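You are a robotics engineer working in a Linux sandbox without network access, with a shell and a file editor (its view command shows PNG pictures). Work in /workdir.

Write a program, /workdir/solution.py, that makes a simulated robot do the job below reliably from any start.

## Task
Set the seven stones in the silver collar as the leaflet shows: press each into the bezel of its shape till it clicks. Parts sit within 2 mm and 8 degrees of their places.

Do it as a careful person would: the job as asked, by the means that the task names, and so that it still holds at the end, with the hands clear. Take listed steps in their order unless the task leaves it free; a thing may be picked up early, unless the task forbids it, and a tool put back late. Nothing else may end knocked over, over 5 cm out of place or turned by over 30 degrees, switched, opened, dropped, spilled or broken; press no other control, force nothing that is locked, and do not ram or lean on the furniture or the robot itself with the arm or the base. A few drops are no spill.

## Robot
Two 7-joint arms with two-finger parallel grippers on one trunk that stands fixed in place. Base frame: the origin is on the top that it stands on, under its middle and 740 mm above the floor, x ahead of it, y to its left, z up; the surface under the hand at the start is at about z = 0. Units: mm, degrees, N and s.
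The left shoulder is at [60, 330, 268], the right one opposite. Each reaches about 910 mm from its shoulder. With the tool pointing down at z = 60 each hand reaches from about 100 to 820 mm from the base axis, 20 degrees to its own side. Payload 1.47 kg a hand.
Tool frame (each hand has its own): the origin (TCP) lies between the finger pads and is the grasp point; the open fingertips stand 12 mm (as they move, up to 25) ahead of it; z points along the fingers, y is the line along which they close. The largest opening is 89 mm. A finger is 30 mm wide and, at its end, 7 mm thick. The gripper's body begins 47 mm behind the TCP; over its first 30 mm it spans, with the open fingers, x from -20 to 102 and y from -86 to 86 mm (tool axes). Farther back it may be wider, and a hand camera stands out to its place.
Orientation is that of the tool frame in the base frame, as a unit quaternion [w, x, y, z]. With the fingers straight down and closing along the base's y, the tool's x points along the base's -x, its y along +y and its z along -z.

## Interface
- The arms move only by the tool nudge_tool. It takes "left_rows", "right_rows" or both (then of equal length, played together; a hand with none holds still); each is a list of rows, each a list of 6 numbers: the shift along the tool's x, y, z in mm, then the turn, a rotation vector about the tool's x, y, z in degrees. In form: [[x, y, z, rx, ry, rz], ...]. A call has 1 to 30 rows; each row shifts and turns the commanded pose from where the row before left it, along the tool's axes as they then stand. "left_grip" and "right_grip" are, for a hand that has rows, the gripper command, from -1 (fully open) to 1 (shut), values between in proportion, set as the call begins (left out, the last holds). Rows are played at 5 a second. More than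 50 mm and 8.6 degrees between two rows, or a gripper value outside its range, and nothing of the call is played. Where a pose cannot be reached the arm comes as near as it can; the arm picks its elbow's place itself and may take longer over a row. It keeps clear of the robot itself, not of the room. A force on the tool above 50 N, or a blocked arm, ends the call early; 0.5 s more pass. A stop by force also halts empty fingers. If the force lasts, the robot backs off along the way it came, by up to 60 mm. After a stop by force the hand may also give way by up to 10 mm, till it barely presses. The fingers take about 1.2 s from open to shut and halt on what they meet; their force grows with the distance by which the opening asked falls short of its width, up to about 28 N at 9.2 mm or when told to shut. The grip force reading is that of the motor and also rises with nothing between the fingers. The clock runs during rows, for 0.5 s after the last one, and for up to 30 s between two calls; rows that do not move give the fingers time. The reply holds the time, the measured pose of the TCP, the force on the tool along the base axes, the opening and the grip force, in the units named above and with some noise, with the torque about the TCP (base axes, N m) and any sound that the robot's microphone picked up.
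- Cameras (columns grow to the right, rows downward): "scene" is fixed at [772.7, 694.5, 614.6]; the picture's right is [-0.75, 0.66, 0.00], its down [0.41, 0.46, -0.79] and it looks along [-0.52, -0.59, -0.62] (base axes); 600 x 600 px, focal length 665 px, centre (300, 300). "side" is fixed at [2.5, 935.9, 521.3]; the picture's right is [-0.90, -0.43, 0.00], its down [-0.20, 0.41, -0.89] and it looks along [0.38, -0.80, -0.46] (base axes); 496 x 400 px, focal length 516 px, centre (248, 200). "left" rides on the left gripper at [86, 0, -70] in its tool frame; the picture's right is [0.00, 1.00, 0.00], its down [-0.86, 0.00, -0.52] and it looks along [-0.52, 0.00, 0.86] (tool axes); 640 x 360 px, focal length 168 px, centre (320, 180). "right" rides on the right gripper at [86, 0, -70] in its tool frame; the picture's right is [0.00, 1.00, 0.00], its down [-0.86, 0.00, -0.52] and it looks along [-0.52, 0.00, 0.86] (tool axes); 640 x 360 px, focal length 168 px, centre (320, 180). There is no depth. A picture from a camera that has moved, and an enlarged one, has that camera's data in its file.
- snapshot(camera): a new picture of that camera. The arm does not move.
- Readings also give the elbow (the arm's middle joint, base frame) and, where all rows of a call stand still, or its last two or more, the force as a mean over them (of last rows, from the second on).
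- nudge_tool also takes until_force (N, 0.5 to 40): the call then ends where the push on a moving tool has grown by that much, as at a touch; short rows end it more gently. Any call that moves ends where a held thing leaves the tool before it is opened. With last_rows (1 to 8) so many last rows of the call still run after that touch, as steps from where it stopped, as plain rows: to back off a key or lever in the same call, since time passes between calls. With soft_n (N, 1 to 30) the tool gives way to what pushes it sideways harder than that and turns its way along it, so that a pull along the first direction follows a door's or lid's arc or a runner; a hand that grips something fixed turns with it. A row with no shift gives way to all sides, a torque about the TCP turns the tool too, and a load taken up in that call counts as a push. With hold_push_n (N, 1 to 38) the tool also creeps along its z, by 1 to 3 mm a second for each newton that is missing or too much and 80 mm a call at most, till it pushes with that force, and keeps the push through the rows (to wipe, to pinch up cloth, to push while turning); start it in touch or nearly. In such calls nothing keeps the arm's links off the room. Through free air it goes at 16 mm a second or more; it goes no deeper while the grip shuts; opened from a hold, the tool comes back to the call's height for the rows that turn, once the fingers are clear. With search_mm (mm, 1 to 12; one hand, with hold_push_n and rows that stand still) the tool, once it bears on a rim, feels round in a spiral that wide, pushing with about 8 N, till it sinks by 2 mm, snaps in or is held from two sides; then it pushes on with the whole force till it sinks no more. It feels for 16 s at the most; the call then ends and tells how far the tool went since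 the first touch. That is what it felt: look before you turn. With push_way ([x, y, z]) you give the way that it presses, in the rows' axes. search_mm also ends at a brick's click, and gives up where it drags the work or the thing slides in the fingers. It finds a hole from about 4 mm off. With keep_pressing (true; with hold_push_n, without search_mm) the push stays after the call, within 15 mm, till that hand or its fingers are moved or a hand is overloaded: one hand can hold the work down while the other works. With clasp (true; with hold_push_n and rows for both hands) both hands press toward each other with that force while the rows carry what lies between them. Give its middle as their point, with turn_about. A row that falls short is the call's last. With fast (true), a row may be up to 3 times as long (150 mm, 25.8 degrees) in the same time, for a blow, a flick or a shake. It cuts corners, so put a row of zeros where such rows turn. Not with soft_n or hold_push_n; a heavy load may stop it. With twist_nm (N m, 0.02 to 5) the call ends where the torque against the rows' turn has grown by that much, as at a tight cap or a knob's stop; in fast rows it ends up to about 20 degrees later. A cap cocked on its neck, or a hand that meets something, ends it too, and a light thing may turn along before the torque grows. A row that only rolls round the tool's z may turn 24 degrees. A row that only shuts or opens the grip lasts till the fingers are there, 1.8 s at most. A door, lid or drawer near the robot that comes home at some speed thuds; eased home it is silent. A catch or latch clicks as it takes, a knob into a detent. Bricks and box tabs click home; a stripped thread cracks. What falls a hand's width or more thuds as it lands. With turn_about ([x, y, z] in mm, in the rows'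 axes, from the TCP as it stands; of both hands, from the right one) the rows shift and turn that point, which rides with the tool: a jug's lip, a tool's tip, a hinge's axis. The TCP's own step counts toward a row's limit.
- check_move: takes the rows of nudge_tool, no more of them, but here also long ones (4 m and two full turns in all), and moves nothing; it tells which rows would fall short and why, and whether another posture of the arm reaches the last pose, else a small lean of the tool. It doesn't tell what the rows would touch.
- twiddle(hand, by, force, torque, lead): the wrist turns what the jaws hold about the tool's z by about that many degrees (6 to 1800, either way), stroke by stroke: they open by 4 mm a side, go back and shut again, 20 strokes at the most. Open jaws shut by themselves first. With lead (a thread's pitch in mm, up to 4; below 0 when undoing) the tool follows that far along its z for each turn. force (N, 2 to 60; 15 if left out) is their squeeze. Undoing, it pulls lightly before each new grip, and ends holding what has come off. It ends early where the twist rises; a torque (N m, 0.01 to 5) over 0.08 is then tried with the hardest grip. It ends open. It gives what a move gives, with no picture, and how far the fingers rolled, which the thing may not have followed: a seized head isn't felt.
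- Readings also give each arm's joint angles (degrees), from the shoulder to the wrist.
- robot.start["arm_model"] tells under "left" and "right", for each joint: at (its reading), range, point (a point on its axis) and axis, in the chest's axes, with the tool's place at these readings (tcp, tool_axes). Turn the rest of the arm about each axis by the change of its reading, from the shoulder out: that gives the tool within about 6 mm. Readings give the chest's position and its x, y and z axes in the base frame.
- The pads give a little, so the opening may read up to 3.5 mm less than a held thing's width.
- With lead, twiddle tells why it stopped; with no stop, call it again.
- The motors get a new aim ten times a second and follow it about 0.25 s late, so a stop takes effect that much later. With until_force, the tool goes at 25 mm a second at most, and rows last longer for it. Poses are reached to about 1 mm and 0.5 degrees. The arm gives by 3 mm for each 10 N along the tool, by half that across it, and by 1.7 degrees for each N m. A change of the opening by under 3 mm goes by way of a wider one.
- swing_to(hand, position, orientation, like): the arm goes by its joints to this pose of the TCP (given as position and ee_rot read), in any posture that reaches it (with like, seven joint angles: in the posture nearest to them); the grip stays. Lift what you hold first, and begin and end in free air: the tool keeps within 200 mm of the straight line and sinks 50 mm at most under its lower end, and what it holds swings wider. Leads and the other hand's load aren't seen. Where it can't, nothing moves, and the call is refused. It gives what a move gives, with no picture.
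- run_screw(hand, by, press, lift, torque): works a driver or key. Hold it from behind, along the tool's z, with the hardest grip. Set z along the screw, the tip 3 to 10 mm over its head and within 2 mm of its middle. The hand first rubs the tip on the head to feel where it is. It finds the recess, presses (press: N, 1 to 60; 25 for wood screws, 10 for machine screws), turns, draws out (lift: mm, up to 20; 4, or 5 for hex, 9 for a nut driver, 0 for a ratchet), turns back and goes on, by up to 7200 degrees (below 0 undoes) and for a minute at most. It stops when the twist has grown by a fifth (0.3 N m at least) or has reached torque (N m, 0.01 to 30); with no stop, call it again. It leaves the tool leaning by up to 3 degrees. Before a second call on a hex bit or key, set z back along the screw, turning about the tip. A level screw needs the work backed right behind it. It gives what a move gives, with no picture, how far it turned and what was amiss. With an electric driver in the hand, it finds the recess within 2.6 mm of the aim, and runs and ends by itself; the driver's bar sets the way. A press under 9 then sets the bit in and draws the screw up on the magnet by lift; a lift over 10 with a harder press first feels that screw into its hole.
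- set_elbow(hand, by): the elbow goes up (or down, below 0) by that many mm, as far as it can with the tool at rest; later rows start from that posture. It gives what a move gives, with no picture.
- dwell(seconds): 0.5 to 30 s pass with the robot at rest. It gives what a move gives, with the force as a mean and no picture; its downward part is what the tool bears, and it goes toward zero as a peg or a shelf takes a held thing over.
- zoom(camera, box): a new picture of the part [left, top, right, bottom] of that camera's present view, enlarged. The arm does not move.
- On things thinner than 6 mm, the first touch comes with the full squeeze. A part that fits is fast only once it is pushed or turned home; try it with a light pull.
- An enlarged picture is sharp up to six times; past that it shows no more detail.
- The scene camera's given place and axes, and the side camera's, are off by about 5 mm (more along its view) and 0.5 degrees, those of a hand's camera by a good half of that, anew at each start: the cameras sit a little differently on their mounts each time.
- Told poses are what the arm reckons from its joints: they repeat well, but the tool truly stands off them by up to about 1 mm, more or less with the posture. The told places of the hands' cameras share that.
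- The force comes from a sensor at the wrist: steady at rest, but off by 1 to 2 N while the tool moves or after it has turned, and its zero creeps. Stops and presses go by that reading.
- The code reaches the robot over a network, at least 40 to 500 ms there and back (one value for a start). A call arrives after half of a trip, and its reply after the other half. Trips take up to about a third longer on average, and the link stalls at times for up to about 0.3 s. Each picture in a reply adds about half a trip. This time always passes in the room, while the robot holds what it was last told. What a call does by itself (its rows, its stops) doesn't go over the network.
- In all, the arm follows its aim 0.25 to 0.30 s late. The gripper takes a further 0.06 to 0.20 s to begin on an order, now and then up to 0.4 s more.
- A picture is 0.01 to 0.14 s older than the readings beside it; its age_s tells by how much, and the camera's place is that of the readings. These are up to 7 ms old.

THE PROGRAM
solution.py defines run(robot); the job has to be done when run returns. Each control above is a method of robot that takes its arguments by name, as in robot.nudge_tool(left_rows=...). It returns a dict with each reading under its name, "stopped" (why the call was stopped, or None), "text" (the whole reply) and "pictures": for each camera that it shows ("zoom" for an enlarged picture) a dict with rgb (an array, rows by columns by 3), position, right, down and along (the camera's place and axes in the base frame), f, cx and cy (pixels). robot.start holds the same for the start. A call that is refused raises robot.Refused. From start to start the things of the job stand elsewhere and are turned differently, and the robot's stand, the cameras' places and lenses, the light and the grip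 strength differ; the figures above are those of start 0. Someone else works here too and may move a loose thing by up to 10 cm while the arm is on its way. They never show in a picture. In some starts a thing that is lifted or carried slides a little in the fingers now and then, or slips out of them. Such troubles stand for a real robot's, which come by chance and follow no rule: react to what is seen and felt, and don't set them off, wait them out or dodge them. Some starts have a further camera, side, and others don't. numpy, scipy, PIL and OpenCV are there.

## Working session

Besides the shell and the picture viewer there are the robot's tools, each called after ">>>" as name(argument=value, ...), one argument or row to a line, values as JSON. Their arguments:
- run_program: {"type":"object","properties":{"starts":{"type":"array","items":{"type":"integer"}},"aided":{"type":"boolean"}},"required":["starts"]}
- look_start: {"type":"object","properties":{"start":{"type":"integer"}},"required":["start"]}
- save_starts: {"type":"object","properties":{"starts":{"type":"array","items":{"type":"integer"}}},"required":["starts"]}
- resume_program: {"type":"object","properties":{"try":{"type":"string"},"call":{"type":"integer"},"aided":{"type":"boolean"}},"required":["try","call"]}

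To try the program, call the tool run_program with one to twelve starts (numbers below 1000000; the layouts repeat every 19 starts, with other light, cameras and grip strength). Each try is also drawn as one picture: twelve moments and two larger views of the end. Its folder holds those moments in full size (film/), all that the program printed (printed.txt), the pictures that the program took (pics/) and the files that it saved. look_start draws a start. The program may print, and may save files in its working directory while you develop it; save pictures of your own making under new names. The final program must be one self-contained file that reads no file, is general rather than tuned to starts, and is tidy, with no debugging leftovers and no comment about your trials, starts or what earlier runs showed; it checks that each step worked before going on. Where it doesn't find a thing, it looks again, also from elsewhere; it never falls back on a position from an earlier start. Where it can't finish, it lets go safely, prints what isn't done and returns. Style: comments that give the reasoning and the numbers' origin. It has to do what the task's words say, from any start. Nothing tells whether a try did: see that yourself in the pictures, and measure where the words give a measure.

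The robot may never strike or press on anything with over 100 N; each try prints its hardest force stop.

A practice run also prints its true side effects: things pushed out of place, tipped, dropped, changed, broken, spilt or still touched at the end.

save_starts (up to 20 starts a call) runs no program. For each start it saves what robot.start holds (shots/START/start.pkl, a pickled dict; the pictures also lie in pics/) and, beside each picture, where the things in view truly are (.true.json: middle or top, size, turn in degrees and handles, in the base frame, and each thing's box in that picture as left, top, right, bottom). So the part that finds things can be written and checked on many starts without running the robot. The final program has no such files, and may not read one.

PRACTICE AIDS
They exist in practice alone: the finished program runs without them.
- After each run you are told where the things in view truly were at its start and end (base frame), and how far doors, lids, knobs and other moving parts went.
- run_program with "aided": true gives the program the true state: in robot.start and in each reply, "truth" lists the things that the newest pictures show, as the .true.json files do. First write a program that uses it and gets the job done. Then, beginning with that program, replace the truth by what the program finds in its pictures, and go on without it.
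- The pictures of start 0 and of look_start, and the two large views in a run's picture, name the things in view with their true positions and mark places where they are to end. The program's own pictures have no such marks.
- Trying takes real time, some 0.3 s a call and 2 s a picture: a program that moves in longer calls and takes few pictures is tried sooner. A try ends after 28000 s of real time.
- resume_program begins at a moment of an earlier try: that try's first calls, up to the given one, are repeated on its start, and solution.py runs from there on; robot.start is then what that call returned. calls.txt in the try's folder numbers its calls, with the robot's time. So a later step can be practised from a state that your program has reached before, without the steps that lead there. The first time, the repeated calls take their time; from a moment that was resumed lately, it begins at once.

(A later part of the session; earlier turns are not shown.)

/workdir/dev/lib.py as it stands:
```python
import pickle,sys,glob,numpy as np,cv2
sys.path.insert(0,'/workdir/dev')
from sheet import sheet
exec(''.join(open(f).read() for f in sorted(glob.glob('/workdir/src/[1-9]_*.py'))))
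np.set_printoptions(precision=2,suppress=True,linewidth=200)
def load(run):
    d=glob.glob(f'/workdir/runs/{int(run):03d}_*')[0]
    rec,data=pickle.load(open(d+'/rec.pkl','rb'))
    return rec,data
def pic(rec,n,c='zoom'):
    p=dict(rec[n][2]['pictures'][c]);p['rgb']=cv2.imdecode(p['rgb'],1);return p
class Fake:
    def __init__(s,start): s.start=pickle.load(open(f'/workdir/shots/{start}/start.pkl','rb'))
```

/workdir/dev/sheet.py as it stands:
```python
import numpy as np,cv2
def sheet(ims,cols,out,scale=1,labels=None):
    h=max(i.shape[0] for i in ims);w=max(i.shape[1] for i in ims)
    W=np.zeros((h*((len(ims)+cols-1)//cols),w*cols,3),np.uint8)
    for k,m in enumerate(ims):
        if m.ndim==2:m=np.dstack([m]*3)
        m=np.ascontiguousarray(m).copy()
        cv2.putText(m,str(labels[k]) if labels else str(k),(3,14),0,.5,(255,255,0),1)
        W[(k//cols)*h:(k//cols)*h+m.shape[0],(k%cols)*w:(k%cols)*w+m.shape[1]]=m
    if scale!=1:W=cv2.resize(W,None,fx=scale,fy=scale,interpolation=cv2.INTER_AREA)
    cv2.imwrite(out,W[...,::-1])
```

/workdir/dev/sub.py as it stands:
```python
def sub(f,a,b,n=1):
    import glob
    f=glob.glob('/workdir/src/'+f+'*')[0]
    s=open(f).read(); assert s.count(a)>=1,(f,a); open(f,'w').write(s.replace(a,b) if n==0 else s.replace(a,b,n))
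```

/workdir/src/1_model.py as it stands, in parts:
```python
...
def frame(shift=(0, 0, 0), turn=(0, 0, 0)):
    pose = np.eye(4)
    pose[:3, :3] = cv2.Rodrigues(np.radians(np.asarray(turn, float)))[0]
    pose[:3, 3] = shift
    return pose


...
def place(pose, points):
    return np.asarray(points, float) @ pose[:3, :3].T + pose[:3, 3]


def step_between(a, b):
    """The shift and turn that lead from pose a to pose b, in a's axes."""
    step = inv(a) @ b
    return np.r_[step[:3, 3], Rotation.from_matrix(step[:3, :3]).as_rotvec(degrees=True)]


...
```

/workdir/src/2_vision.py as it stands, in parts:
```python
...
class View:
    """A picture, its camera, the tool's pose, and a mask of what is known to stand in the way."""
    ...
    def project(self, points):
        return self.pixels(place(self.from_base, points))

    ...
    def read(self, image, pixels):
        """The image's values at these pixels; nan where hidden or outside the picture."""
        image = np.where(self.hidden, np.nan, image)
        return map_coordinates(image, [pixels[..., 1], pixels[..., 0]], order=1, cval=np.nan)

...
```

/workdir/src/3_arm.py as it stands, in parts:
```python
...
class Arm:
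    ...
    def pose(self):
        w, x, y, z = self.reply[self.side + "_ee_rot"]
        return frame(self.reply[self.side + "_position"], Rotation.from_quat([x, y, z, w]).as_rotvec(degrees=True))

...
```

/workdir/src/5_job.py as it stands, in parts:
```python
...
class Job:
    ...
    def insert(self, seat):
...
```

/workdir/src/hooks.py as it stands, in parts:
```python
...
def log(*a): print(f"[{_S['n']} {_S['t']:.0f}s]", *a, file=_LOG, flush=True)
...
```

>>> run_program(
  starts=[0,6,2],
  aided=true,
)

```text
start 0: the program ran to its end; ended at 694 s after 418 calls; force stops 0; side effects: none; picture: runs/007_start0/film.png
truly, at the start (base frame, mm): teardrop stone middle [461.0, -115.0, 11.0], turned 149.0 degrees; oval stone middle [454.0, 466.0, 6.0], turned -167.0 degrees; oval stone middle [369.0, -165.0, 10.0], turned 110.0 degrees; square stone middle [169.0, 432.0, 9.0], turned 1.0 degrees; square stone middle [223.0, 44.0, 6.0], turned -77.0 degrees; round stone middle [209.0, 198.0, 6.0], turned -171.0 degrees; round stone middle [186.0, 151.0, 6.0], turned 50.0 degrees; beige stone mat middle [412.0, -99.0, 3.0], turned -111.0 degrees; silver collar middle [363.0, 170.0, 25.0], turned -90.0 degrees; leaflet middle [597.0, 224.0, 133.0], turned -86.0 degrees; beige stone mat middle [254.0, 431.0, 3.0], turned -66.0 degrees
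truly, at the end (base frame, mm): teardrop stone middle [297.0, 176.0, 31.0], turned -95.0 degrees; oval stone middle [314.0, 216.0, 31.0], turned 85.0 degrees; oval stone middle [308.0, 135.0, 31.0], turned 87.0 degrees; square stone middle [334.0, 107.0, 31.0], turned -94.0 degrees; square stone middle [343.0, 241.0, 31.0], turned -93.0 degrees; round stone middle [365.0, 95.0, 31.0], turned -180.0 degrees; round stone middle [376.0, 248.0, 31.0], turned 120.0 degrees; beige stone mat middle [254.0, 431.0, 3.0], turned -66.0 degrees
Trying again: the oval stone has not clicked.
Trying again: the fingers met something beside the oval stone.
Trying again: the square stone has not clicked.
Trying again: the fingers met something beside the square stone.
Trying again: the fingers met something beside the square stone.
Trying again: the round stone is no longer in the fingers.
Trying again: the round stone is not where it was expected.
All seven stones are set.

start 6: the program ran to its end; ended at 506 s after 444 calls; force stops 0; side effects: none; picture: runs/007_start6/film.png
truly, at the start (base frame, mm): teardrop stone middle [316.0, -231.0, 11.0], turned 132.0 degrees; oval stone middle [169.0, 54.0, 6.0], turned 155.0 degrees; oval stone middle [139.0, -146.0, 6.0], turned -40.0 degrees; square stone middle [453.0, 218.0, 6.0], turned -53.0 degrees; square stone middle [412.0, -350.0, 6.0], turned 17.0 degrees; round stone middle [202.0, 133.0, 6.0], turned 13.0 degrees; round stone middle [446.0, 271.0, 6.0], turned 93.0 degrees; beige stone mat middle [359.0, -206.0, 3.0], turned -93.0 degrees; silver collar middle [363.0, 20.0, 25.0], turned -90.0 degrees; leaflet middle [612.0, 54.0, 133.0], turned -84.0 degrees; beige stone mat middle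 [340.0, 255.0, 3.0], turned -90.0 degrees
truly, at the end (base frame, mm): teardrop stone middle [295.0, 25.0, 31.0], turned -93.0 degrees; oval stone middle [311.0, 65.0, 31.0], turned -93.0 degrees; oval stone middle [307.0, -17.0, 31.0], turned -94.0 degrees; square stone middle [341.0, 90.0, 31.0], turned -3.0 degrees; square stone middle [333.0, -44.0, 31.0], turned 89.0 degrees; round stone middle [364.0, -55.0, 31.0], turned 117.0 degrees; round stone middle [373.0, 97.0, 31.0], turned 85.0 degrees
Trying again: the oval stone has not clicked.
Trying again: the oval stone has not clicked.
Trying again: the oval stone is no longer in the fingers.
Trying again: the round stone is not where it was expected.
Trying again: the round stone is not where it was expected.
Trying again: the round stone has not clicked.
Trying again: the left hand finds no grip on the round stone.
Trying again: the round stone sits badly in the fingers.
Trying again: the round stone's outline is unclear.
All seven stones are set.

start 2: the program ran to its end; ended at 970 s after 659 calls; force stops 0; side effects: none; picture: runs/007_start2/film.png
truly, at the start (base frame, mm): teardrop stone middle [201.0, -63.0, 11.0], turned -12.0 degrees; oval stone middle [104.0, 192.0, 6.0], turned -17.0 degrees; oval stone middle [285.0, -149.0, 10.0], turned 52.0 degrees; square stone middle [153.0, 237.0, 6.0], turned -55.0 degrees; square stone middle [265.0, -96.0, 10.0], turned 33.0 degrees; round stone middle [157.0, 329.0, 6.0], turned 81.0 degrees; round stone middle [189.0, 169.0, 6.0], turned 112.0 degrees; silver collar middle [313.0, 120.0, 25.0], turned -90.0 degrees; leaflet middle [580.0, 189.0, 133.0], turned -90.0 degrees; beige stone mat middle [193.0, -120.0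, 3.0], turned -58.0 degrees; beige stone mat middle [290.0, 355.0, 3.0], turned -90.0 degrees
truly, at the end (base frame, mm): teardrop stone middle [247.0, 116.0, 31.0], turned -86.0 degrees; oval stone middle [259.0, 157.0, 31.0], turned 90.0 degrees; oval stone middle [263.0, 76.0, 31.0], turned 95.0 degrees; square stone middle [292.0, 51.0, 31.0], turned 1.0 degrees; square stone middle [286.0, 185.0, 31.0], turned 93.0 degrees; round stone middle [157.0, 329.0, 6.0], turned 81.0 degrees; round stone middle [324.0, 43.0, 31.0], turned 94.0 degrees; beige stone mat middle [290.0, 355.0, 3.0], turned -90.0 degrees
Trying again: the teardrop stone has not clicked.
Trying again: the fingers met something beside the oval stone.
Trying again: the oval stone has not clicked.
Trying again: the oval stone has not clicked.
Trying again: the fingers met something beside the square stone.
Trying again: the square stone's outline is unclear.
Trying again: the left arm finds no clear path.
Trying again: the left arm finds no clear path.
Trying again: the right arm did not get there (out of reach).
Trying again: the right arm did not get there (out of reach).
Trying again: the round stone is not where it was expected.
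Trying again: the left arm finds no clear path.
Trying again: the left arm finds no clear path.
Trying again: the right arm finds no clear path.
Trying again: the left arm finds no clear path.
Trying again: the left arm finds no clear path.
Trying again: the right arm finds no clear path.
Trying again: the left arm finds no clear path.
Trying again: the left arm finds no clear path.
Trying again: the right arm finds no clear path.
Trying again: the left arm finds no clear path.
Trying again: the left arm finds no clear path.
Trying again: the right arm finds no clear path.
Trying again: the left arm finds no clear path.
Trying again: the left arm finds no clear path.
Trying again: the right arm finds no clear path.
Trying again: the left arm finds no clear path.
Trying again: the left arm finds no clear path.
Not done: a round stone could not be set. Not set: round.
```

```bash
cd /workdir && cat > dev/lg <<'EOF'
#!/bin/bash
# lg run start [from to] : brief log, or full between call numbers
f=$(printf "/workdir/runs/%03d_start$2/log.txt" $1)
if [ -z "$3" ]; then grep -v '   \. \|  edges\| match \|] stones\|SETBACK in advance' $f | sed 's/array//g; s/np.float64//g; s/  */ /g' | cut -c1-${W:-190}
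else awk -v a=$3 -v b=$4 '{n=substr($1,2)+0} n>=a && n<=b' $f | grep -v '  edges' | sed "s/array//g; s/np.float64//g; s/  */ /g; s/'//g; s/_grip//; s/ nudge//" | cut -c1-${W:-260}; fi
EOF
chmod +x dev/lg; W=330 dev/lg 7 0 40 92
```

```text
[40 86s] stones 7 te(461,-116) w36 e2, ov(373,-164) w17 e4, ov(454,471) w17 e6, sq(169,437) w16 e5, sq(219,44) w8 e5, ro(209,205) w7 e8, ro(186,158) w6 e7
[43 90s] . r 11 {right: -1.0} [466.2, -102.4, 82.6] F [0.1, 0.7, -1.8] w 88.9 q [-40, 37, 74, 126, -46, 53, -6] 
[44 90s] STONE teardrop [ 462.28 -114.3 11.3 ] yaw -119.6 tilt 0.0 | err [1.28 0.7 0.3 ] dyaw 1.4 truetilt 0 cpu 0.3
[45 90s] PLAN set right (hold [ -0. 0. -29.22 0. 0. -165. ] w 26.9 open 36.9 tooltilt 0, 0, roll, 18) cpu 0.0
[46 94s] . r 1 {right: 0.17} [466.1, -102.4, 82.5] F [-0.2, 0.9, -1.8] w 36.7 q [-40, 37, 74, 126, -46, 53, -6] 
[48 96s] . r 4 {right: 0.17} [459.4, -119.8, 76.8] F [-0.1, 0.8, -1.8] w 36.7 q [-42, 32, 72, 129, -43, 48, 13] 
[49 96s] RECHECK ((-0.9), ([-0.16, 0.07, -0. ]), teardrop [ 462.29 -114.5 11.3 ] yaw -120.5 tilt 0.0 | err [1.29 0.5 0.3 ] dyaw 0.5 truetilt 0) 0.67
[50 100s] . r 12 {until_force: 5} [459.6, -118.6, 37.5] F [0.0, -0.1, -0.1] w 36.7 q [-36, 35, 64, 129, -48, 44, 17] 
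[51 102s] . r 2 [459.4, -119.1, 35.3] F [0.0, 0.2, -0.1] w 36.7 q [-35, 36, 63, 129, -48, 44, 17] 
[52 103s] . r 2 [458.9, -118.9, 34.2] F [-0.2, -0.1, -0.1] w 36.7 q [-35, 36, 63, 129, -48, 44, 17] 
[53 104s] . r 2 [460.8, -118.8, 34.4] F [0.1, 0.0, -0.1] w 36.7 q [-35, 36, 63, 129, -48, 44, 17] 
[54 106s] . r 1 {right: 1.0} [460.8, -118.8, 34.5] F [0.1, 0.1, 0.2] w 26.6 q [-35, 36, 63, 129, -48, 44, 17] 
[55 108s] . r 5 [460.9, -118.9, 74.6] F [-0.2, 0.0, -0.4] w 26.6 q [-41, 33, 71, 129, -43, 49, 14] 
[57 113s] . r 17 [325.7, 163.1, 75.2] F [0.1, -1.5, 1.4] w 26.6 q [6, 59, 73, 102, -61, 69, -68] 
[58 113s] RECHECK ((0.5), ([-2.07, 0.85, -0.01]), teardrop [323.49 163.25 51.88] yaw 0.6 tilt 0.6 | err [ 1.49 0.25 -0.12] dyaw 1.6 truetilt 0) 0.86
[58 113s] gold [0.33 0.67 0.73] 0.82
[58 113s] gold [0.32 0.67 0.74] 0.83
[58 113s] goal [298.87 170.53 53.49]
[59 116s] . r 6 [299.9, 170.0, 60.2] F [0.3, -0.9, 2.0] w 26.6 q [8, 59, 72, 103, -62, 67, -64] 
[60 117s] . r 2 [299.0, 171.0, 60.3] F [0.3, -1.0, 1.5] w 26.6 q [9, 59, 72, 103, -62, 67, -65] 
[61 118s] . r 2 [300.0, 170.2, 59.9] F [0.4, -1.1, 1.6] w 26.6 q [8, 59, 71, 103, -62, 67, -64] 
[62 120s] . r 2 [299.1, 171.2, 59.8] F [0.6, -1.3, 1.5] w 26.6 q [9, 59, 71, 103, -62, 67, -64] 
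[63 122s] . r 8 {hold_push_n: 12, search_mm: 3} [298.7, 170.8, 53.3] F [0.6, -2.2, 2.8] w 26.6 q [9, 59, 70, 103, -62, 67, -64] {stopped: stopped in row 8 (right hand): it sank and bears again, or is held from two sides; the commanded pose is now the measured one, the right tool went since the first touc: [-0.5, 0.4, -0.8], hear
[64 124s] . r 1 {right: 0.29} [298.7, 170.8, 53.3] F [0.4, -1.3, 1.8] w 31.7 q [9, 59, 70, 103, -62, 67, -64] 
[65 126s] . r 3 [298.4, 170.9, 80.4] F [0.5, -1.2, 1.9] w 31.7 q [8, 57, 73, 103, -59, 69, -65] 
[65 126s] SET teardrop 0
[67 133s] . r 30 {right: -1.0} [390.2, -373.8, 354.4] F [0.4, -0.2, 0.1] w 88.9 q [-126, 42, 140, 121, -26, 93, 81] 
[68 136s] . r 8 {right: -1.0} [312.7, -447.6, 419.9] F [0.2, -0.6, 0.8] w 88.9 q [-148, 46, 150, 115, -22, 105, 119] 
[70 139s] . l 11 {left: -1.0} [462.1, 483.9, 79.7] F [0.2, -0.1, -1.1] w 88.9 q [-20, 7, -1, 136, 0, 37, 39] 
[71 139s] stones 6 ov(457,468) w27 e5, ov(373,-164) w17 e4, sq(169,437) w16 e5, sq(219,44) w8 e5, ro(209,205) w7 e8, ro(186,158) w6 e7
[74 144s] . l 11 {left: -1.0} [446.0, 477.5, 80.3] F [0.0, -0.1, -0.4] w 88.9 q [-14, 4, -6, 140, 0, 36, 118] 
[75 144s] STONE oval [455.5 465.64 6.3 ] yaw 103.3 tilt 0.0 | err [ 1.5 -0.36 0.3 ] dyaw 0.3 truetilt 0 cpu 0.2
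[76 144s] PLAN set left (hold [ -0. 0. -29.39 0. 0. 0. ] w 19.9 open 29.9 tooltilt 0, 1, roll, 84) cpu 0.0
[77 148s] . l 1 {left: 0.33} [446.2, 477.6, 80.3] F [0.3, -0.1, -0.5] w 29.5 q [-14, 4, -6, 140, 0, 36, 118] 
[79 150s] . l 6 {left: 0.33} [455.8, 465.7, 69.8] F [0.1, -0.1, -0.6] w 29.5 q [-15, 6, -4, 139, 0, 35, 84] 
[80 150s] RECHECK ((-0.6), ([-0. , -0.11, -0. ]), oval [455.4 465.62 6.3 ] yaw 102.7 tilt 0.0 | err [ 1.4 -0.38 0.3 ] dyaw -0.3 truetilt 0) 1.0
[81 154s] . l 12 {until_force: 5} [456.2, 465.5, 29.8] F [0.3, -0.1, -0.3] w 29.5 q [-15, 12, -4, 140, 1, 28, 83] 
[82 156s] . l 2 [455.8, 465.8, 29.9] F [-0.1, -0.1, -0.2] w 29.5 q [-15, 12, -4, 140, 2, 28, 82] 
[83 157s] . l 2 [455.5, 465.7, 29.9] F [0.0, 0.3, 0.0] w 29.5 q [-15, 12, -4, 140, 1, 28, 83] 
[84 158s] . l 2 [455.1, 465.7, 28.6] F [0.1, 0.1, -0.2] w 29.5 q [-15, 12, -4, 140, 1, 28, 83] 
[85 160s] . l 1 {left: 1.0} [455.2, 465.7, 28.7] F [0.1, 0.0, -0.1] w 20.2 q [-15, 12, -4, 140, 1, 28, 83] 
[86 162s] . l 5 [454.9, 465.6, 74.1] F [-0.3, -0.2, -0.2] w 20.2 q [-15, 5, -4, 139, 0, 36, 83] 
[88 167s] . l 16 [284.9, 211.4, 73.5] F [0.3, -0.1, -0.7] w 20.2 q [20, -27, 10, 171, 8, 36, 23] 
[89 167s] RECHECK ((2.8), ([-0.91, 0.61, -0.01]), oval [284.88 210.8 50.3 ] yaw 3.6 tilt 0.0 | err [-0.12 -1.2 -0.7 ] dyaw 2.6 truetilt 1) 0.86
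[89 167s] gold [-1.19 -0.67 -0.51] 0.98
[89 167s] gold [-1.19 -0.67 -0.51] 0.98
[89 167s] goal [310. 211.49 52.7 ]
[90 170s] . l 6 [310.1, 211.3, 58.0] F [0.3, 0.3, -0.2] w 20.2 q [17, -18, 10, 168, 5, 30, 20] 
[91 171s] . l 2 [310.4, 211.4, 59.3] F [0.2, -0.1, -0.5] w 20.2 q [18, -18, 9, 167, 6, 30, 19] 
[92 173s] . l 2 [309.4, 211.9, 58.9] F [0.3, -0.2, -0.3] w 20.2 q [18, -18, 9, 168, 6, 30, 18] 
```

```bash
cd /workdir && python3 - <<'EOF'
import sys; sys.path.insert(0,'dev')
from sub import sub
sub('hooks',"ex = {a[:40]: b for","ex = {a[:5]: (b.split('): ')[-1][:48] if isinstance(b, str) else b) for")
EOF
sed -i 's/s\/ nudge\/\/"/s\/ nudge\/\/; s\/stopped: stopped in row [0-9]* ([a-z ]*):\/\/; s\/; the commanded pose is now the measured one\/\/; s\/the [a-z]* tool went since the first touch*\/went\/; s\/, or is held from two sides\/\/"/' dev/lg;  dev/lg 7 0 93 175 | grep -v 'gold\|stones'
```

```text
[93 174s] . l 2 [310.2, 211.3, 59.1] F [0.2, 0.0, -0.5] w 20.2 q [18, -18, 9, 167, 6, 30, 19] 
[94 180s] . l 8 {hold_push_n: 12, search_mm: 3} [310.8, 213.7, 53.5] F [-0.1, 0.0, 0.8] w 20.2 q [17, -16, 9, 168, 5, 29, 18] { it sank and bears again, went: [0.4, 2.6, -0.2]}
[95 182s] . l 8 {hold_push_n: 18} [312.6, 213.0, 53.4] F [-5.2, 0.2, 18.0] w 20.2 q [17, -16, 9, 167, 5, 29, 18] 
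[96 184s] . l 1 {left: 0.43} [312.2, 213.2, 53.4] F [0.1, 0.0, -0.4] w 25.6 q [17, -16, 9, 167, 5, 29, 18] 
[97 186s] . l 3 [311.2, 213.8, 73.3] F [0.0, 0.1, -0.4] w 25.6 q [17, -21, 9, 167, 6, 34, 18] 
[97 186s] SETBACK in advance the oval stone has not clicked
[99 188s] . l 4 {left: -1.0} [324.4, 217.7, 95.0] F [0.0, 0.0, -0.6] w 88.9 q [13, -23, 11, 164, 7, 39, 33] 
[103 193s] . l 11 {left: -1.0} [319.0, 200.4, 91.5] F [-0.1, -0.1, 0.0] w 88.9 q [28, -22, -1, 163, -1, 38, -37] 
[104 193s] STONE oval [312.81 213.21 31.37] yaw -2.4 tilt 4.5 | err [ 0.81 -0.79 1.37] dyaw 0.6 truetilt 0 cpu 0.2
[105 193s] PLAN set left (hold [ -5. 0. -29.39 0. 0. 0. ] w 19.9 open 29.9 tooltilt 4, 1, roll, 22) cpu 0.0
[106 197s] . l 1 {left: 0.33} [319.0, 200.4, 91.5] F [0.1, 0.2, 0.0] w 30.2 q [28, -22, -1, 163, -1, 38, -37] 
[108 200s] . l 9 {left: 0.33} [314.7, 214.6, 87.1] F [0.0, -0.2, -0.7] w 30.2 q [16, -27, 11, 169, 6, 33, 19] 
[109 200s] RECHECK ((-0.2), ([0.25, 0.04, 0.02]), oval [313.06 213.15 31.37] yaw -2.5 tilt 4.5 | err [ 1.06 -0.85 1.37] dyaw 0.5 truetilt 0) 0.91
[110 204s] . l 12 {until_force: 5} [314.6, 214.0, 52.0] F [0.4, -0.3, 1.5] w 30.2 q [15, -18, 12, 170, 5, 23, 20] {stopped: "stopped in row 12 (left hand): the force on the tool changed by as much as was asked; the commanded pose now lies on the rows line, as 
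[110 204s] SETBACK in advance the fingers met something beside the oval stone
[111 206s] . l 3 [314.9, 214.3, 80.3] F [0.0, -0.3, 0.0] w 30.2 q [16, -25, 11, 169, 6, 31, 19] 
[113 209s] . l 9 {left: -1.0} [321.5, 225.8, 102.2] F [0.0, 0.2, 0.2] w 88.9 q [4, -27, 20, 164, 13, 42, 67] 
[117 214s] . l 11 {left: -1.0} [327.8, 207.4, 98.7] F [0.0, 0.3, 0.1] w 88.9 q [18, -22, 7, 162, 4, 40, -3] 
[118 214s] STONE oval [312.9 213.06 30.3 ] yaw -3.5 tilt 0.0 | err [ 0.9 -0.94 0.3 ] dyaw -0.5 truetilt 0 cpu 0.2
[119 214s] PLAN set left (hold [ -0. 0. -30.49 0. 0. 0. ] w 19.9 open 29.9 tooltilt 0, 1, roll, 21) cpu 0.0
[120 217s] . l 1 {left: 0.33} [327.7, 207.6, 98.6] F [0.0, 0.2, 0.3] w 29.9 q [18, -22, 7, 162, 4, 40, -3] 
[122 220s] . l 4 {left: 0.33} [313.4, 213.4, 94.4] F [0.2, 0.0, 0.1] w 29.9 q [15, -25, 11, 165, 7, 40, 16] 
[123 220s] RECHECK ((0.1), ([ 0.01, 0.03, -0. ]), oval [312.91 213.03 30.3 ] yaw -3.4 tilt 0.0 | err [ 0.91 -0.97 0.3 ] dyaw -0.4 truetilt 0) 0.95
[124 224s] . l 12 {until_force: 5} [312.9, 213.5, 54.4] F [0.0, 0.0, 0.1] w 29.9 q [14, -16, 12, 167, 7, 29, 16] 
[125 225s] . l 1 {left: 1.0} [312.9, 213.5, 54.5] F [-0.4, 0.1, 0.1] w 20.2 q [14, -16, 12, 167, 7, 29, 16] 
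[126 227s] . l 3 [313.2, 213.2, 76.4] F [-0.4, 0.1, -0.1] w 20.2 q [15, -21, 12, 166, 7, 35, 16] 
[128 229s] . l 3 [284.0, 211.2, 76.4] F [0.1, 0.0, -0.2] w 20.2 q [17, -28, 13, 171, 10, 37, 21] 
[129 229s] RECHECK ((3.8), ([-1.97, 0.52, -0.01]), oval [283.22 210.91 51.62] yaw 3.6 tilt 0.6 | err [ 0.22 -1.09 -0.38] dyaw 2.6 truetilt 0) 0.94
[129 229s] goal [314.25 213.78 54.49]
[130 232s] . l 6 [314.2, 213.8, 61.5] F [-0.1, -0.1, -0.1] w 20.2 q [15, -18, 12, 166, 6, 31, 15] 
[131 233s] . l 2 [314.6, 213.8, 60.8] F [0.1, 0.2, 0.1] w 20.2 q [15, -17, 12, 166, 6, 31, 15] 
[132 234s] . l 2 [314.6, 213.8, 60.9] F [-0.1, 0.1, -0.1] w 20.2 q [15, -17, 12, 166, 6, 31, 15] 
[133 243s] . l 8 {hold_push_n: 12, search_mm: 3} [311.0, 213.7, 54.2] F [0.0, -0.1, 0.5] w 20.2 q [15, -17, 12, 168, 7, 29, 15] { it sank and bears again, went: [-3.3, 0.4, -2.2], heard: snap}
[134 245s] . l 1 {left: 0.43} [311.0, 213.7, 54.1] F [0.0, 0.2, 0.1] w 25.6 q [15, -17, 12, 168, 7, 29, 15] 
[135 246s] . l 3 [310.8, 213.8, 79.9] F [0.2, 0.1, -0.1] w 25.6 q [15, -23, 11, 167, 7, 36, 15] 
[135 246s] SET oval 1
[137 251s] . l 17 {left: -1.0} [313.6, 448.3, 420.0] F [-0.4, -0.2, 0.3] w 88.9 q [-30, -35, 3, 116, 2, 99, 88] 
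[139 255s] . r 14 {right: -1.0} [387.6, -166.7, 79.3] F [-0.3, 0.1, -0.6] w 88.9 q [-83, 12, 108, 149, -20, 37, 53] 
[143 260s] . r 12 {right: -1.0} [377.4, -149.6, 79.6] F [-0.3, 0.4, 0.0] w 88.9 q [-70, 26, 98, 148, -39, 43, -10] 
[144 260s] STONE oval [ 370.16 -164.43 10.06] yaw 16.9 tilt 20.1 | err [1.16 0.57 0.06] dyaw -3.1 truetilt 19 cpu 0.2
[145 260s] PLAN set right (hold [-10. 0. -29.39 0. 0. 0. ] w 19.9 open 29.9 tooltilt 20, 2, roll, -8) cpu 0.0
[146 264s] . r 1 {right: 0.33} [377.4, -149.6, 79.5] F [0.0, 0.2, -0.2] w 29.5 q [-70, 26, 98, 148, -39, 43, -9] 
[148 267s] . r 8 {right: 0.33} [380.1, -177.6, 72.5] F [1.6, 0.5, -0.6] w 29.5 q [-94, 27, 101, 162, -38, 16, 23] 
[149 267s] RECHECK ((0.3), ([-0.16, 0.58, -0.2 ]), oval [ 370.18 -165.06 10.06] yaw 17.2 tilt 20.1 | err [ 1.18 -0.06 0.06] dyaw -2.8 truetilt 19) 0.98
[150 271s] . r 12 {until_force: 5} [377.5, -168.5, 34.0] F [-0.2, 0.1, -0.1] w 29.5 q [-69, 19, 78, 162, -34, 3, 21] 
[151 272s] . r 2 [375.8, -169.2, 33.5] F [-0.1, -0.1, 0.3] w 29.5 q [-70, 19, 78, 163, -34, 2, 21] 
[152 274s] . r 2 [375.8, -168.9, 34.0] F [0.2, -0.3, 0.0] w 29.5 q [-70, 19, 78, 163, -34, 3, 21] 
[153 275s] . r 2 [376.6, -169.6, 34.2] F [0.1, 0.0, 0.0] w 29.5 q [-70, 19, 78, 163, -34, 3, 21] 
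[154 277s] . r 1 {right: 1.0} [376.5, -169.7, 34.1] F [0.1, 0.1, -0.1] w 20.2 q [-70, 19, 78, 163, -34, 3, 21] 
[155 279s] . r 5 [376.8, -169.3, 80.3] F [0.1, 0.2, -0.1] w 20.2 q [-95, 28, 105, 162, -38, 17, 25] 
[157 283s] . r 16 [295.2, 132.3, 74.3] F [-1.7, 0.0, -0.2] w 20.2 q [20, 30, 47, 115, -30, 48, 85] 
[158 283s] RECHECK ((-2.3), ([-2.35, 0.79, -0.01]), oval [284.39 131.74 50.98] yaw -3.8 tilt 0.5 | err [ 0.39 -0.26 -0.02] dyaw -0.8 truetilt 2) 0.98
[158 283s] goal [320.25 133.72 53.42]
[159 286s] . r 6 [320.4, 134.1, 59.4] F [-1.7, -0.4, -0.5] w 20.2 q [20, 34, 45, 112, -33, 48, 83] 
[160 288s] . r 2 [320.5, 134.0, 59.6] F [-1.6, -0.4, -0.4] w 20.2 q [20, 34, 45, 112, -33, 48, 83] 
[161 289s] . r 2 [320.2, 132.9, 60.5] F [-1.7, -0.3, -0.4] w 20.2 q [19, 34, 45, 112, -33, 48, 82] 
[162 290s] . r 2 [320.1, 133.0, 60.4] F [-1.8, -0.3, -0.5] w 20.2 q [19, 34, 45, 112, -33, 48, 83] 
[163 294s] . r 8 {hold_push_n: 12, search_mm: 3} [320.5, 133.3, 53.5] F [-2.1, -0.5, 0.7] w 20.2 q [19, 35, 45, 112, -33, 47, 82] { it sank and bears again, went: [0.9, -1.8, -4.1], heard: snap}
[164 296s] . r 1 {right: 0.43} [320.5, 133.4, 53.5] F [-1.5, -0.3, -0.1] w 25.6 q [19, 35, 45, 112, -33, 47, 82] 
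[165 298s] . r 3 [320.4, 133.6, 79.5] F [-1.6, -0.2, -0.4] w 25.6 q [18, 32, 47, 112, -30, 49, 80] 
[165 298s] SET oval 2
[167 304s] . r 23 {right: -1.0} [314.5, -447.6, 419.9] F [-1.4, -0.7, 0.9] w 88.9 q [-42, -35, 10, 116, 6, 99, 82] 
[169 307s] . l 11 {left: -1.0} [169.4, 452.5, 79.8] F [-0.3, 0.2, 0.2] w 88.9 q [-30, -29, -20, 168, -10, 63, 45] 
[173 312s] . l 12 {left: -1.0} [184.7, 434.6, 79.9] F [-0.3, 0.1, 0.1] w 88.9 q [-11, -32, -32, 168, -16, 64, -23] 
[174 312s] STONE square [169.5 431.93 9.67] yaw 47.6 tilt 16.3 | err [ 0.5 -0.07 0.67] dyaw 1.6 truetilt 15 cpu 0.2
[174 312s] PLAN set left None cpu 0.0
[175 312s] PLAN lay left (hold [ 13.54 0. -26.89 0. -40. -0. ] w 21.0 open 31.0 tooltilt 26, ([150.42, 44.02, 33.51, 0.34, -7.06, 24.99]), ([373.31, -25.97, 56.5 , -4.07, 2.84, 39.9 ])) cpu 1.0
```

```bash
cd /workdir/dev && python3 - <<'EOF'
s=open('lib.py').read()
s=s.replace("def load(run):","def load(run,start='*'):").replace("{int(run):03d}_*","{int(run):03d}_start{start}")
s+='''
def tool(r,h):
    w,x,y,z=r[h+'_ee_rot'];return frame(r[h+'_position'],Rotation.from_quat([x,y,z,w]).as_rotvec(degrees=True))
def views_of(rec,d):
    out=[]
    for n,args,hid in d['views']:
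        p=pic(rec,n);v=View(p,*args);v.rgb=p['rgb'];v.n=n;v.hidden=np.unpackbits(hid).reshape(360,640)>0;out.append(v)
    return out
def draw(v,bodies,im=None,c=(255,255,255)):
    im=v.rgb.copy() if im is None else im
    for b in bodies: cv2.polylines(im,[cv2.convexHull((v.project(b)*16).round().astype(np.int32))],True,c,1,cv2.LINE_AA,4)
    return im
'''
open('lib.py','w').write(s)
EOF
cat > t1.py <<'EOF'
from lib import *
for st in (0,6):
  rec,data=load(7,st)
  for h in ('left','right'):
    cam=inv(tool(rec[0][2],h))@View(pic(rec,0,h)).pose;print(h,cam[:3,3])
    D=[]
    for n,(name,k,r) in enumerate(rec):
        if name=='nudge_tool':last=r
        if name=='zoom' and k['camera']==h:
            p=pic(rec,n);D.append(np.r_[n,step_between(tool(last,h),View(p).pose@inv(cam))])
    D=np.array(D);print(D.mean(0),D.std(0))
    if st==0 and h=='left':print(D[:20]);print({k:v for k,v in p.items() if k!='rgb'})
EOF
python3 t1.py; grep calib ../runs/007_start*/log.txt
```

```text
left [ 86.2   0.  -69. ]
[231.84   0.64  -0.12   0.37   0.08   0.16  -0.01] [112.36   0.29   0.33   0.27   0.09   0.08   0.08]
[[  3.     0.61   0.29   0.33  -0.04   0.17   0.1 ]
 [ 25.     0.41   0.2    0.38  -0.1    0.22  -0.07]
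 [ 28.     0.85   0.01   0.55   0.08   0.18   0.02]
 [ 31.     0.81  -0.23   0.42   0.21   0.13   0.06]
 [ 34.     0.36   0.29   0.33   0.05   0.01  -0.09]
 [ 71.     0.5    0.29   0.5   -0.17   0.28  -0.09]
 [ 72.     0.52   0.31   0.41  -0.18   0.3   -0.1 ]
 [ 75.     0.05   0.57   0.26  -0.16   0.07  -0.01]
 [ 80.     0.19   0.25   0.42  -0.05   0.12  -0.06]
 [ 89.     0.88   0.01   0.8    0.15   0.17  -0.07]
 [100.     0.75   0.04   0.66   0.02   0.24   0.08]
 [101.     0.64   0.     0.65   0.02   0.23   0.09]
 [104.     0.56  -0.34   0.32   0.16   0.17  -0.12]
 [109.     0.88  -0.13   0.41   0.08   0.27   0.11]
 [114.     0.61   0.24   0.44  -0.02   0.14   0.05]
 [115.     0.61   0.23   0.44  -0.02   0.14   0.06]
 [118.     0.52  -0.27   0.33   0.07   0.13  -0.17]
 [123.     1.03   0.11   0.55   0.07   0.22   0.12]
 [129.     1.06  -0.11   0.58   0.01   0.24   0.  ]
 [170.     0.27   0.58  -0.06  -0.17   0.2    0.02]]
{'position': array([378.8, 150.4, 183.5]), 'right': array([-0.49, -0.87, -0.  ]), 'down': array([-0.75,  0.42,  0.52]), 'along': array([-0.45,  0.25, -0.86]), 'f': 318.8, 'cx': 328.0, 'cy': 340.7, 'age_s': 0.038}
right [ 85.6   -0.03 -69.4 ]
[68.6   1.25  0.06  0.38  0.11  0.23 -0.03] [56.99  0.53  0.49  0.21  0.08  0.09  0.06]
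left [ 86.3    0.37 -69.  ]
[257.27   0.2   -0.34   0.1   -0.06   0.12  -0.03] [118.37   0.23   0.18   0.18   0.08   0.05   0.04]
right [ 85.9    0.46 -69.4 ]
[88.54  0.8  -0.47  0.14 -0.05  0.08 -0.01] [69.13  0.34  0.39  0.24  0.07  0.08  0.04]
../runs/007_start0/log.txt:[19 43s] calib True right [301.62 170.55  24.  ] 0.56 [ 0.27  1.37  6.58  0.13 -0.42 -0.26]
../runs/007_start0/log.txt:[34 71s] calib True left [301.51 169.98  24.  ] -0.03 [-1.21  4.23  2.71  0.02  0.09  0.06]
../runs/007_start2/log.txt:[19 41s] calib True right [250.11 120.09  24.  ] -0.05 [ 2.2  -3.31  5.43 -0.36  0.12  0.07]
../runs/007_start2/log.txt:[34 68s] calib True left [250.96 119.96  24.  ] 0.18 [-2.3   0.41 -5.52  0.09 -0.15 -0.09]
../runs/007_start6/log.txt:[19 33s] calib True right [302.21  20.84  24.  ] -0.31 [-1.05  2.11 -1.54 -0.62  0.03  0.01]
../runs/007_start6/log.txt:[34 56s] calib True left [301.71  20.1   24.  ] 0.11 [ 0.04 -2.74 -1.35  0.05 -0.11 -0.07]
```

```bash
cd /workdir/dev && cat > t1.py <<'EOF'
from lib import *
for h in ('left','right'):
  A=[]
  for st in (0,6,2):
    rec,data=load(7,st);D=[]
    for n,(name,k,r) in enumerate(rec):
        if name=='nudge_tool':last=r
        if name=='zoom' and k['camera']==h:
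            p=r['pictures']['zoom'];T=np.eye(4);T[:3]=np.stack([p[k] for k in ("right","down","along","position")],1)
            D.append(step_between(tool(last,h)@frame(turn=(0,-31.2,0))@frame(turn=(0,0,90)),T));D[-1][:3]=place(inv(tool(last,h)),p['position'])
    D=np.array(D);print(h,st,len(D),D.mean(0),D.std(0));A+=list(D)
  print(np.mean(A,0))
EOF
python3 t1.py; cat ../start0/pics/000_left.json; python3 -c "
import pickle
r=pickle.load(open('../shots/3/start.pkl','rb'));print({k:v for k,v in r['pictures']['left'].items() if k!='rgb'}); print(r['arm_model']['left'])"
```

```text
left 0 70 [ 86.66  -0.04 -68.86   0.1    0.02  -0.12] [0.27 0.34 0.26 0.08 0.09 0.08]
left 6 60 [ 86.36  -0.09 -69.08   0.1   -0.03   0.04] [0.22 0.18 0.17 0.05 0.06 0.06]
left 2 80 [ 86.4    0.1  -69.29   0.09   0.01  -0.04] [0.22 0.24 0.19 0.07 0.08 0.05]
[ 86.47   0.   -69.09   0.1    0.    -0.04]
right 0 15 [ 86.56   0.12 -69.36   0.14   0.02  -0.06] [0.45 0.4  0.19 0.09 0.08 0.06]
right 6 24 [ 86.59  -0.08 -69.39   0.1   -0.01   0.03] [0.37 0.41 0.19 0.08 0.06 0.06]
right 2 52 [ 86.     0.2  -69.53   0.08  -0.02  -0.  ] [0.37 0.35 0.21 0.06 0.06 0.07]
[ 86.25   0.11 -69.46   0.1   -0.01  -0.  ]
{"position": [271.4, 158.7, 399.1], "right": [-0.0018, 1.0, 0.0005], "down": [0.8549, 0.0013, 0.5188], "along": [0.5188, 0.0014, -0.8549], "f": 168.5, "cx": 320.0, "cy": 180.0, "age_s": 0.047}{'position': array([298.5,  72.5, 419.6]), 'right': array([-2.6e-03,  1.0e+00, -9.0e-04]), 'down': array([0.8556, 0.0027, 0.5176]), 'along': array([ 5.176e-01,  5.000e-04, -8.556e-01]), 'f': 168.5, 'cx': 320.0, 'cy': 180.0, 'age_s': 0.025}
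{'at': [39.88, -12.38, -1.32, 109.97, -0.28, 82.41, -141.35], 'range': [[-175.0, 175.0], [-116.0, 118.0], [-175.0, 175.0], [-3.0, 181.0], [-175.0, 175.0], [-95.0, 178.0], [-175.0, 175.0]], 'point': [[60.0, 330.0, 0.0], [60.0, 330.0, 0.0], [11.8, 370.3, 286.2], [51.9, 338.3, 297.5], [325.4, 120.3, 329.1], [325.4, 120.3, 329.1], [384.7, 72.9, 232.1]], 'axis': [[0.0, 0.0, -1.0], [0.6412, 0.7674, 0.0], [0.1646, -0.1375, -0.9767], [0.6237, 0.7816, -0.0049], [-0.7744, 0.6188, 0.1321], [0.6242, 0.7812, -0.0001], [0.0, 0.0001, 1.0]], 'slides': [False, False, False, False, False, False, False], 'tcp': [384.7, 72.9, 82.3], 'tool_axes': [[-1.0, -0.0005, 0.0], [-0.0005, 1.0, -0.0001], [0.0, -0.0001, -1.0]]}
```

```bash
cd /workdir && grep -h 'nudge r' runs/007_start0/log.txt | head -12 | sed 's/F \[.*\] w/w/; s/{.*grip[^}]*}//' | cut -c1-120; echo;  grep -h 'nudge l\|SETB\|check' runs/007_start2/log.txt | sed 's/F \[.*\] w/w/; s/{.*grip[^}]*}//' | awk '{n=substr($1,2)+0} n>300 && n<470' | grep -v 'l [12] ' | cut -c1-170
```

```text
[5 19s]    . nudge r 30  [362.6, -304.7, 406.3] w 88.9 q [26, -32, -14, 116, -7, 96, 40] 
[6 22s]    . nudge r 9  [339.7, -329.9, 420.8] w 88.9 q [8, -35, -5, 116, -3, 99, 94] 
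[9 30s]    . nudge r 21  [312.4, 204.9, 117.5] w 88.9 q [45, 32, 24, 95, -15, 56, 123] 
[12 34s]    . nudge r 11  [302.7, 156.9, 117.2] w 88.9 q [30, 26, 38, 108, -20, 52, 51] 
[15 39s]    . nudge r 10  [342.7, 134.8, 117.0] w 88.9 q [16, 30, 48, 108, -27, 55, -19] 
[18 43s]    . nudge r 11  [378.1, 168.7, 117.5] w 88.9 q [14, 45, 57, 93, -41, 65, -89] 
[21 52s]    . nudge r 30  [395.8, -383.1, 364.0] w 88.9 q [-53, -32, 31, 119, 16, 90, 33] 
[22 54s]    . nudge r 8  [312.5, -448.4, 423.2] w 88.9 q [-70, -41, 25, 115, 17, 103, 68] 
[39 86s]    . nudge r 16  [472.8, -116.9, 82.8] w 88.9 q [-33, 24, 62, 127, -30, 45, 61] 
[43 90s]    . nudge r 11  [466.2, -102.4, 82.6] w 88.9 q [-40, 37, 74, 126, -46, 53, -6] 
[46 94s]    . nudge r 1  [466.1, -102.4, 82.5] w 36.7 q [-40, 37, 74, 126, -46, 53, -6] 
[48 96s]    . nudge r 4  [459.4, -119.8, 76.8] w 36.7 q [-42, 32, 72, 129, -43, 48, 13] 

[301 498s]    . nudge l 6  [288.9, 183.3, 59.6] w 20.9 q [-6, -24, 46, 167, 31, 35, -31] 
[305 504s]    . nudge l 8 {'hold_push_n': 12, 'search_mm': 3} [288.8, 182.1, 53.6] w 20.9 q [-5, -23, 46, 167, 32, 32, -31] {'stopped': 'stopped in row 7 (left hand): it 
[307 507s]    . nudge l 3  [289.3, 181.6, 79.9] w 26.0 q [-3, -30, 42, 166, 31, 40, -32] 
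[308 507s]   check: left hand would fall short: row 5 (row 5: the arm would meet the robot's body; short by 4.0 mm and 1.0 degrees; no clear posture reaches the last pose
[309 507s]   check: left hand would fall short: row 11 (row 11: the arm would meet the robot's body; short by 4.0 mm and 2.0 degrees; no clear posture reaches the last po
[311 510s]    . nudge l 7  [176.0, 319.3, 80.6] w 88.8 q [-23, -29, 32, 168, 13, 72, -30] 
[315 515s]    . nudge l 9  [175.4, 337.1, 80.3] w 88.8 q [-38, -30, 39, 168, 16, 73, 20] 
[319 519s]   check: left hand would fall short: row 1, 2, 3, 4, 5 (row 1: the arm would meet the robot's body; short by 2.0 mm and 4.0 degrees; no clear posture reaches t
[319 519s] SETBACK in advance the left arm finds no clear path
[320 519s]   check: left hand would fall short: row 1 (row 1: the arm would meet the robot's body; short by 7.0 mm and 2.0 degrees; no clear posture reaches the last pose
[322 522s]    . nudge l 4  [170.6, 333.6, 79.9] w 88.8 q [-34, -29, 36, 168, 14, 73, 4] 
[326 527s]    . nudge l 9  [176.3, 321.6, 79.9] w 88.8 q [-21, -27, 28, 168, 11, 72, -46] 
[330 531s]   check: left hand would fall short: row 1, 2, 3, 4, 5 (row 1: the arm would meet the robot's body; short by 3.0 mm and 5.0 degrees; no clear posture reaches t
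[330 531s] SETBACK in advance the left arm finds no clear path
[332 535s]    . nudge l 9  [185.2, 152.6, 80.8] w 88.8 q [17, -36, 43, 167, 29, 55, -60] 
[336 540s]    . nudge l 11  [175.3, 163.6, 80.0] w 88.8 q [31, -31, 28, 168, 16, 55, -129] 
[341 550s]    . nudge l 22  [185.3, 169.9, 68.7] w 22.8 q [-1, -38, 51, 168, 43, 62, 4] 
[343 554s]    . nudge l 12 {'until_force': 5} [184.7, 169.2, 29.6] w 22.8 q [-3, -26, 57, 169, 44, 48, 4] 
[347 561s]    . nudge l 5  [185.1, 169.4, 74.5] w 17.6 q [2, -39, 48, 168, 41, 63, 6] 
[349 564s]    . nudge l 8  [335.4, 121.0, 75.6] w 17.6 q [-25, 5, 62, 140, -5, 53, 10] 
[350 566s]    . nudge l 6 {'until_force': 5} [335.5, 121.6, 55.1] w 17.6 q [-23, 11, 59, 140, -11, 50, 14] {'stopped': "stopped in row 6 (left hand): the force on the too
[352 569s]    . nudge l 3  [336.0, 121.4, 79.9] w 22.8 q [-25, 4, 62, 140, -4, 53, 9] 
[354 571s]    . nudge l 6  [354.6, 121.2, 101.8] w 88.8 q [-22, -16, 58, 149, 20, 41, 23] 
[358 576s]    . nudge l 12  [341.2, 105.2, 99.8] w 88.8 q [-8, -12, 48, 149, 14, 40, -49] 
[363 582s]    . nudge l 6  [339.6, 120.1, 97.3] w 27.6 q [-12, -15, 50, 151, 18, 40, -19] 
[365 586s]    . nudge l 12 {'until_force': 5} [339.0, 120.2, 56.8] w 27.6 q [-17, -5, 55, 153, 9, 30, -7] 
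[370 593s]    . nudge l 3  [338.6, 119.6, 75.1] w 17.6 q [-18, -11, 56, 152, 16, 35, -12] 
[372 596s]    . nudge l 4  [305.8, 60.7, 75.8] w 17.6 q [-15, -8, 63, 149, 12, 35, -3] 
[374 598s]    . nudge l 6  [323.5, 43.6, 60.0] w 17.6 q [-17, 7, 63, 145, -12, 33, 23] 
[378 605s]    . nudge l 8 {'hold_push_n': 12, 'search_mm': 3} [324.3, 43.2, 53.5] w 17.6 q [-15, 9, 61, 145, -15, 32, 26] {'stopped': 'stopped in row 7 (left hand): it sa
[380 608s]    . nudge l 3  [324.4, 43.2, 79.9] w 22.8 q [-20, 0, 67, 144, -1, 36, 15] 
[382 613s]    . nudge l 20  [313.9, 448.1, 420.0] w 88.8 q [-61, -39, 21, 116, 13, 101, 73] 
[383 613s]   check: right hand would fall short: row 29, 30 (row 29: the arm would meet the other arm; short by 22.0 mm and 2.0 degrees; no clear posture reaches the last
[384 613s]   check: right hand would fall short: row 29, 30 (row 29: the arm would meet the other arm; short by 41.0 mm and 3.0 degrees; no clear posture reaches the last
[385 613s]   check: right hand would fall short: row 30 (row 30: the arm would meet the other arm; short by 20.0 mm and 2.0 degrees; no clear posture reaches the last pos
[386 613s]   check: right hand would fall short: row 30 (row 30: the arm would meet the other arm; short by 8.0 mm and 1.0 degrees; no clear posture reaches the last pose
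[387 613s]   check: right hand would fall short: row 30 (row 30: the arm would meet the other arm; short by 4.0 mm and 0.0 degrees; no clear posture reaches the last pose
[388 613s]   check: right hand would fall short: row 30 (row 30: the arm would meet the other arm; short by 31.0 mm and 2.0 degrees; no clear posture reaches the last pos
[389 613s]   check: right hand would fall short: row 29 (row 29: the arm would meet the other arm; short by 31.0 mm and 2.0 degrees; no clear posture reaches the last pos
[392 626s] SETBACK in advance the right arm did not get there (out of reach)
[393 628s] SETBACK in advance the right arm did not get there (out of reach)
[398 641s]    . nudge l 13  [171.0, 321.2, 80.8] w 88.8 q [-27, -29, 35, 168, 14, 73, 22] 
[399 641s] SETBACK in advance the round stone is not where it was expected
[401 643s]    . nudge l 3  [175.1, 340.2, 81.6] w 88.8 q [-33, -28, 31, 168, 12, 72, 24] 
[405 648s]    . nudge l 11  [175.2, 323.1, 81.1] w 88.8 q [-16, -26, 21, 168, 8, 72, -43] 
[409 652s]   check: left hand would fall short: row 1, 2, 3, 4, 5 (row 1: the arm would meet the robot's body; short by 2.0 mm and 4.0 degrees; no clear posture reaches t
[409 652s] SETBACK in advance the left arm finds no clear path
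[410 652s]   check: left hand would fall short: row 1 (row 1: the arm would meet the robot's body; short by 7.0 mm and 2.0 degrees; no clear posture reaches the last pose
[412 655s]    . nudge l 4  [172.0, 324.0, 81.3] w 88.3 q [-18, -27, 24, 168, 9, 72, -26] 
[416 660s]    . nudge l 9  [176.2, 336.7, 81.4] w 88.3 q [-32, -29, 32, 168, 13, 72, 23] 
[420 664s]   check: left hand would fall short: row 1, 2, 3, 4, 5, 6 (row 1: the arm would meet the robot's body; short by 2.0 mm and 3.0 degrees; no clear posture reache
[420 664s] SETBACK in advance the left arm finds no clear path
[422 668s]    . nudge l 12  [313.0, 449.4, 422.1] w 88.8 q [-61, -38, 21, 115, 13, 101, 73] 
[423 668s]   check: right hand would fall short: row 29, 30 (row 29: the arm would meet the other arm; short by 24.0 mm and 2.0 degrees; no clear posture reaches the last
[424 668s]   check: right hand would fall short: row 30 (row 30: the arm would meet the other arm; short by 33.0 mm and 4.0 degrees; no clear posture reaches the last pos
[425 668s]   check: right hand would fall short: row 30 (row 30: the arm would meet the other arm; short by 15.0 mm and 2.0 degrees; no clear posture reaches the last pos
[426 668s]   check: right hand would fall short: row 30 (row 30: the arm would meet the other arm; short by 6.0 mm and 1.0 degrees; no clear posture reaches the last pose
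[427 668s]   check: right hand would fall short: row 30 (row 30: the arm would meet the other arm; short by 15.0 mm and 1.0 degrees; no clear posture reaches the last pos
[428 668s]   check: right hand would fall short: row 30 (row 30: the arm would meet the other arm; short by 28.0 mm and 2.0 degrees; no clear posture reaches the last pos
[434 681s]   check: right hand would fall short: row 4, 5, 6, 7, 8 (row 4: the arm would meet the other arm; short by 10.0 mm and 7.0 degrees; no clear posture reaches th
[435 681s]   check: right hand would fall short: row 1, 2, 3, 4, 5, 6 (row 1: the arm would meet the other arm; short by 15.0 mm and 7.0 degrees; no clear posture reaches
[436 681s]   check: right hand would fall short: row 5, 6, 7, 8 (row 5: the arm would meet the other arm; short by 5.0 mm and 3.0 degrees; no clear posture reaches the la
[440 687s]   check: right hand would fall short: row 2, 3, 4, 5 (row 2: the arm would meet the other arm; short by 66.0 mm and 24.0 degrees; no clear posture reaches the 
[441 687s]   check: right hand would fall short: row 2, 3, 4 (row 2: the arm would meet the other arm; short by 82.0 mm and 20.0 degrees; no clear posture reaches the las
[444 692s]   check: right hand would fall short: row 7 (row 7: the arm would meet the robot's body; short by 15.0 mm and 6.0 degrees; no clear posture reaches the last po
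[444 692s] SETBACK in advance the right arm finds no clear path
[448 704s]    . nudge l 12  [166.6, 339.4, 81.8] w 88.8 q [-33, -28, 31, 168, 12, 74, 24] 
[452 708s]    . nudge l 11  [175.3, 323.3, 82.0] w 88.8 q [-15, -27, 21, 168, 8, 72, -43] 
[456 713s]   check: left hand would fall short: row 1, 2, 3, 4, 5 (row 1: the arm would meet the robot's body; short by 2.0 mm and 5.0 degrees; no clear posture reaches t
[456 713s] SETBACK in advance the left arm finds no clear path
[457 713s]   check: left hand would fall short: row 1 (row 1: the arm would meet the robot's body; short by 7.0 mm and 2.0 degrees; no clear posture reaches the last pose
[459 716s]    . nudge l 4  [171.5, 324.2, 82.0] w 88.3 q [-18, -27, 24, 168, 9, 72, -26] 
[463 720s]    . nudge l 9  [175.8, 337.5, 81.7] w 88.3 q [-32, -29, 31, 168, 13, 72, 23] 
[467 724s]   check: left hand would fall short: row 2, 3, 4, 5, 6 (row 2: the arm would meet the robot's body; short by 3.0 mm and 7.0 degrees; no clear posture reaches t
[467 724s] SETBACK in advance the left arm finds no clear path
[469 728s]    . nudge l 12  [313.3, 449.4, 422.0] w 88.8 q [-62, -39, 21, 115, 13, 101, 73] 
```

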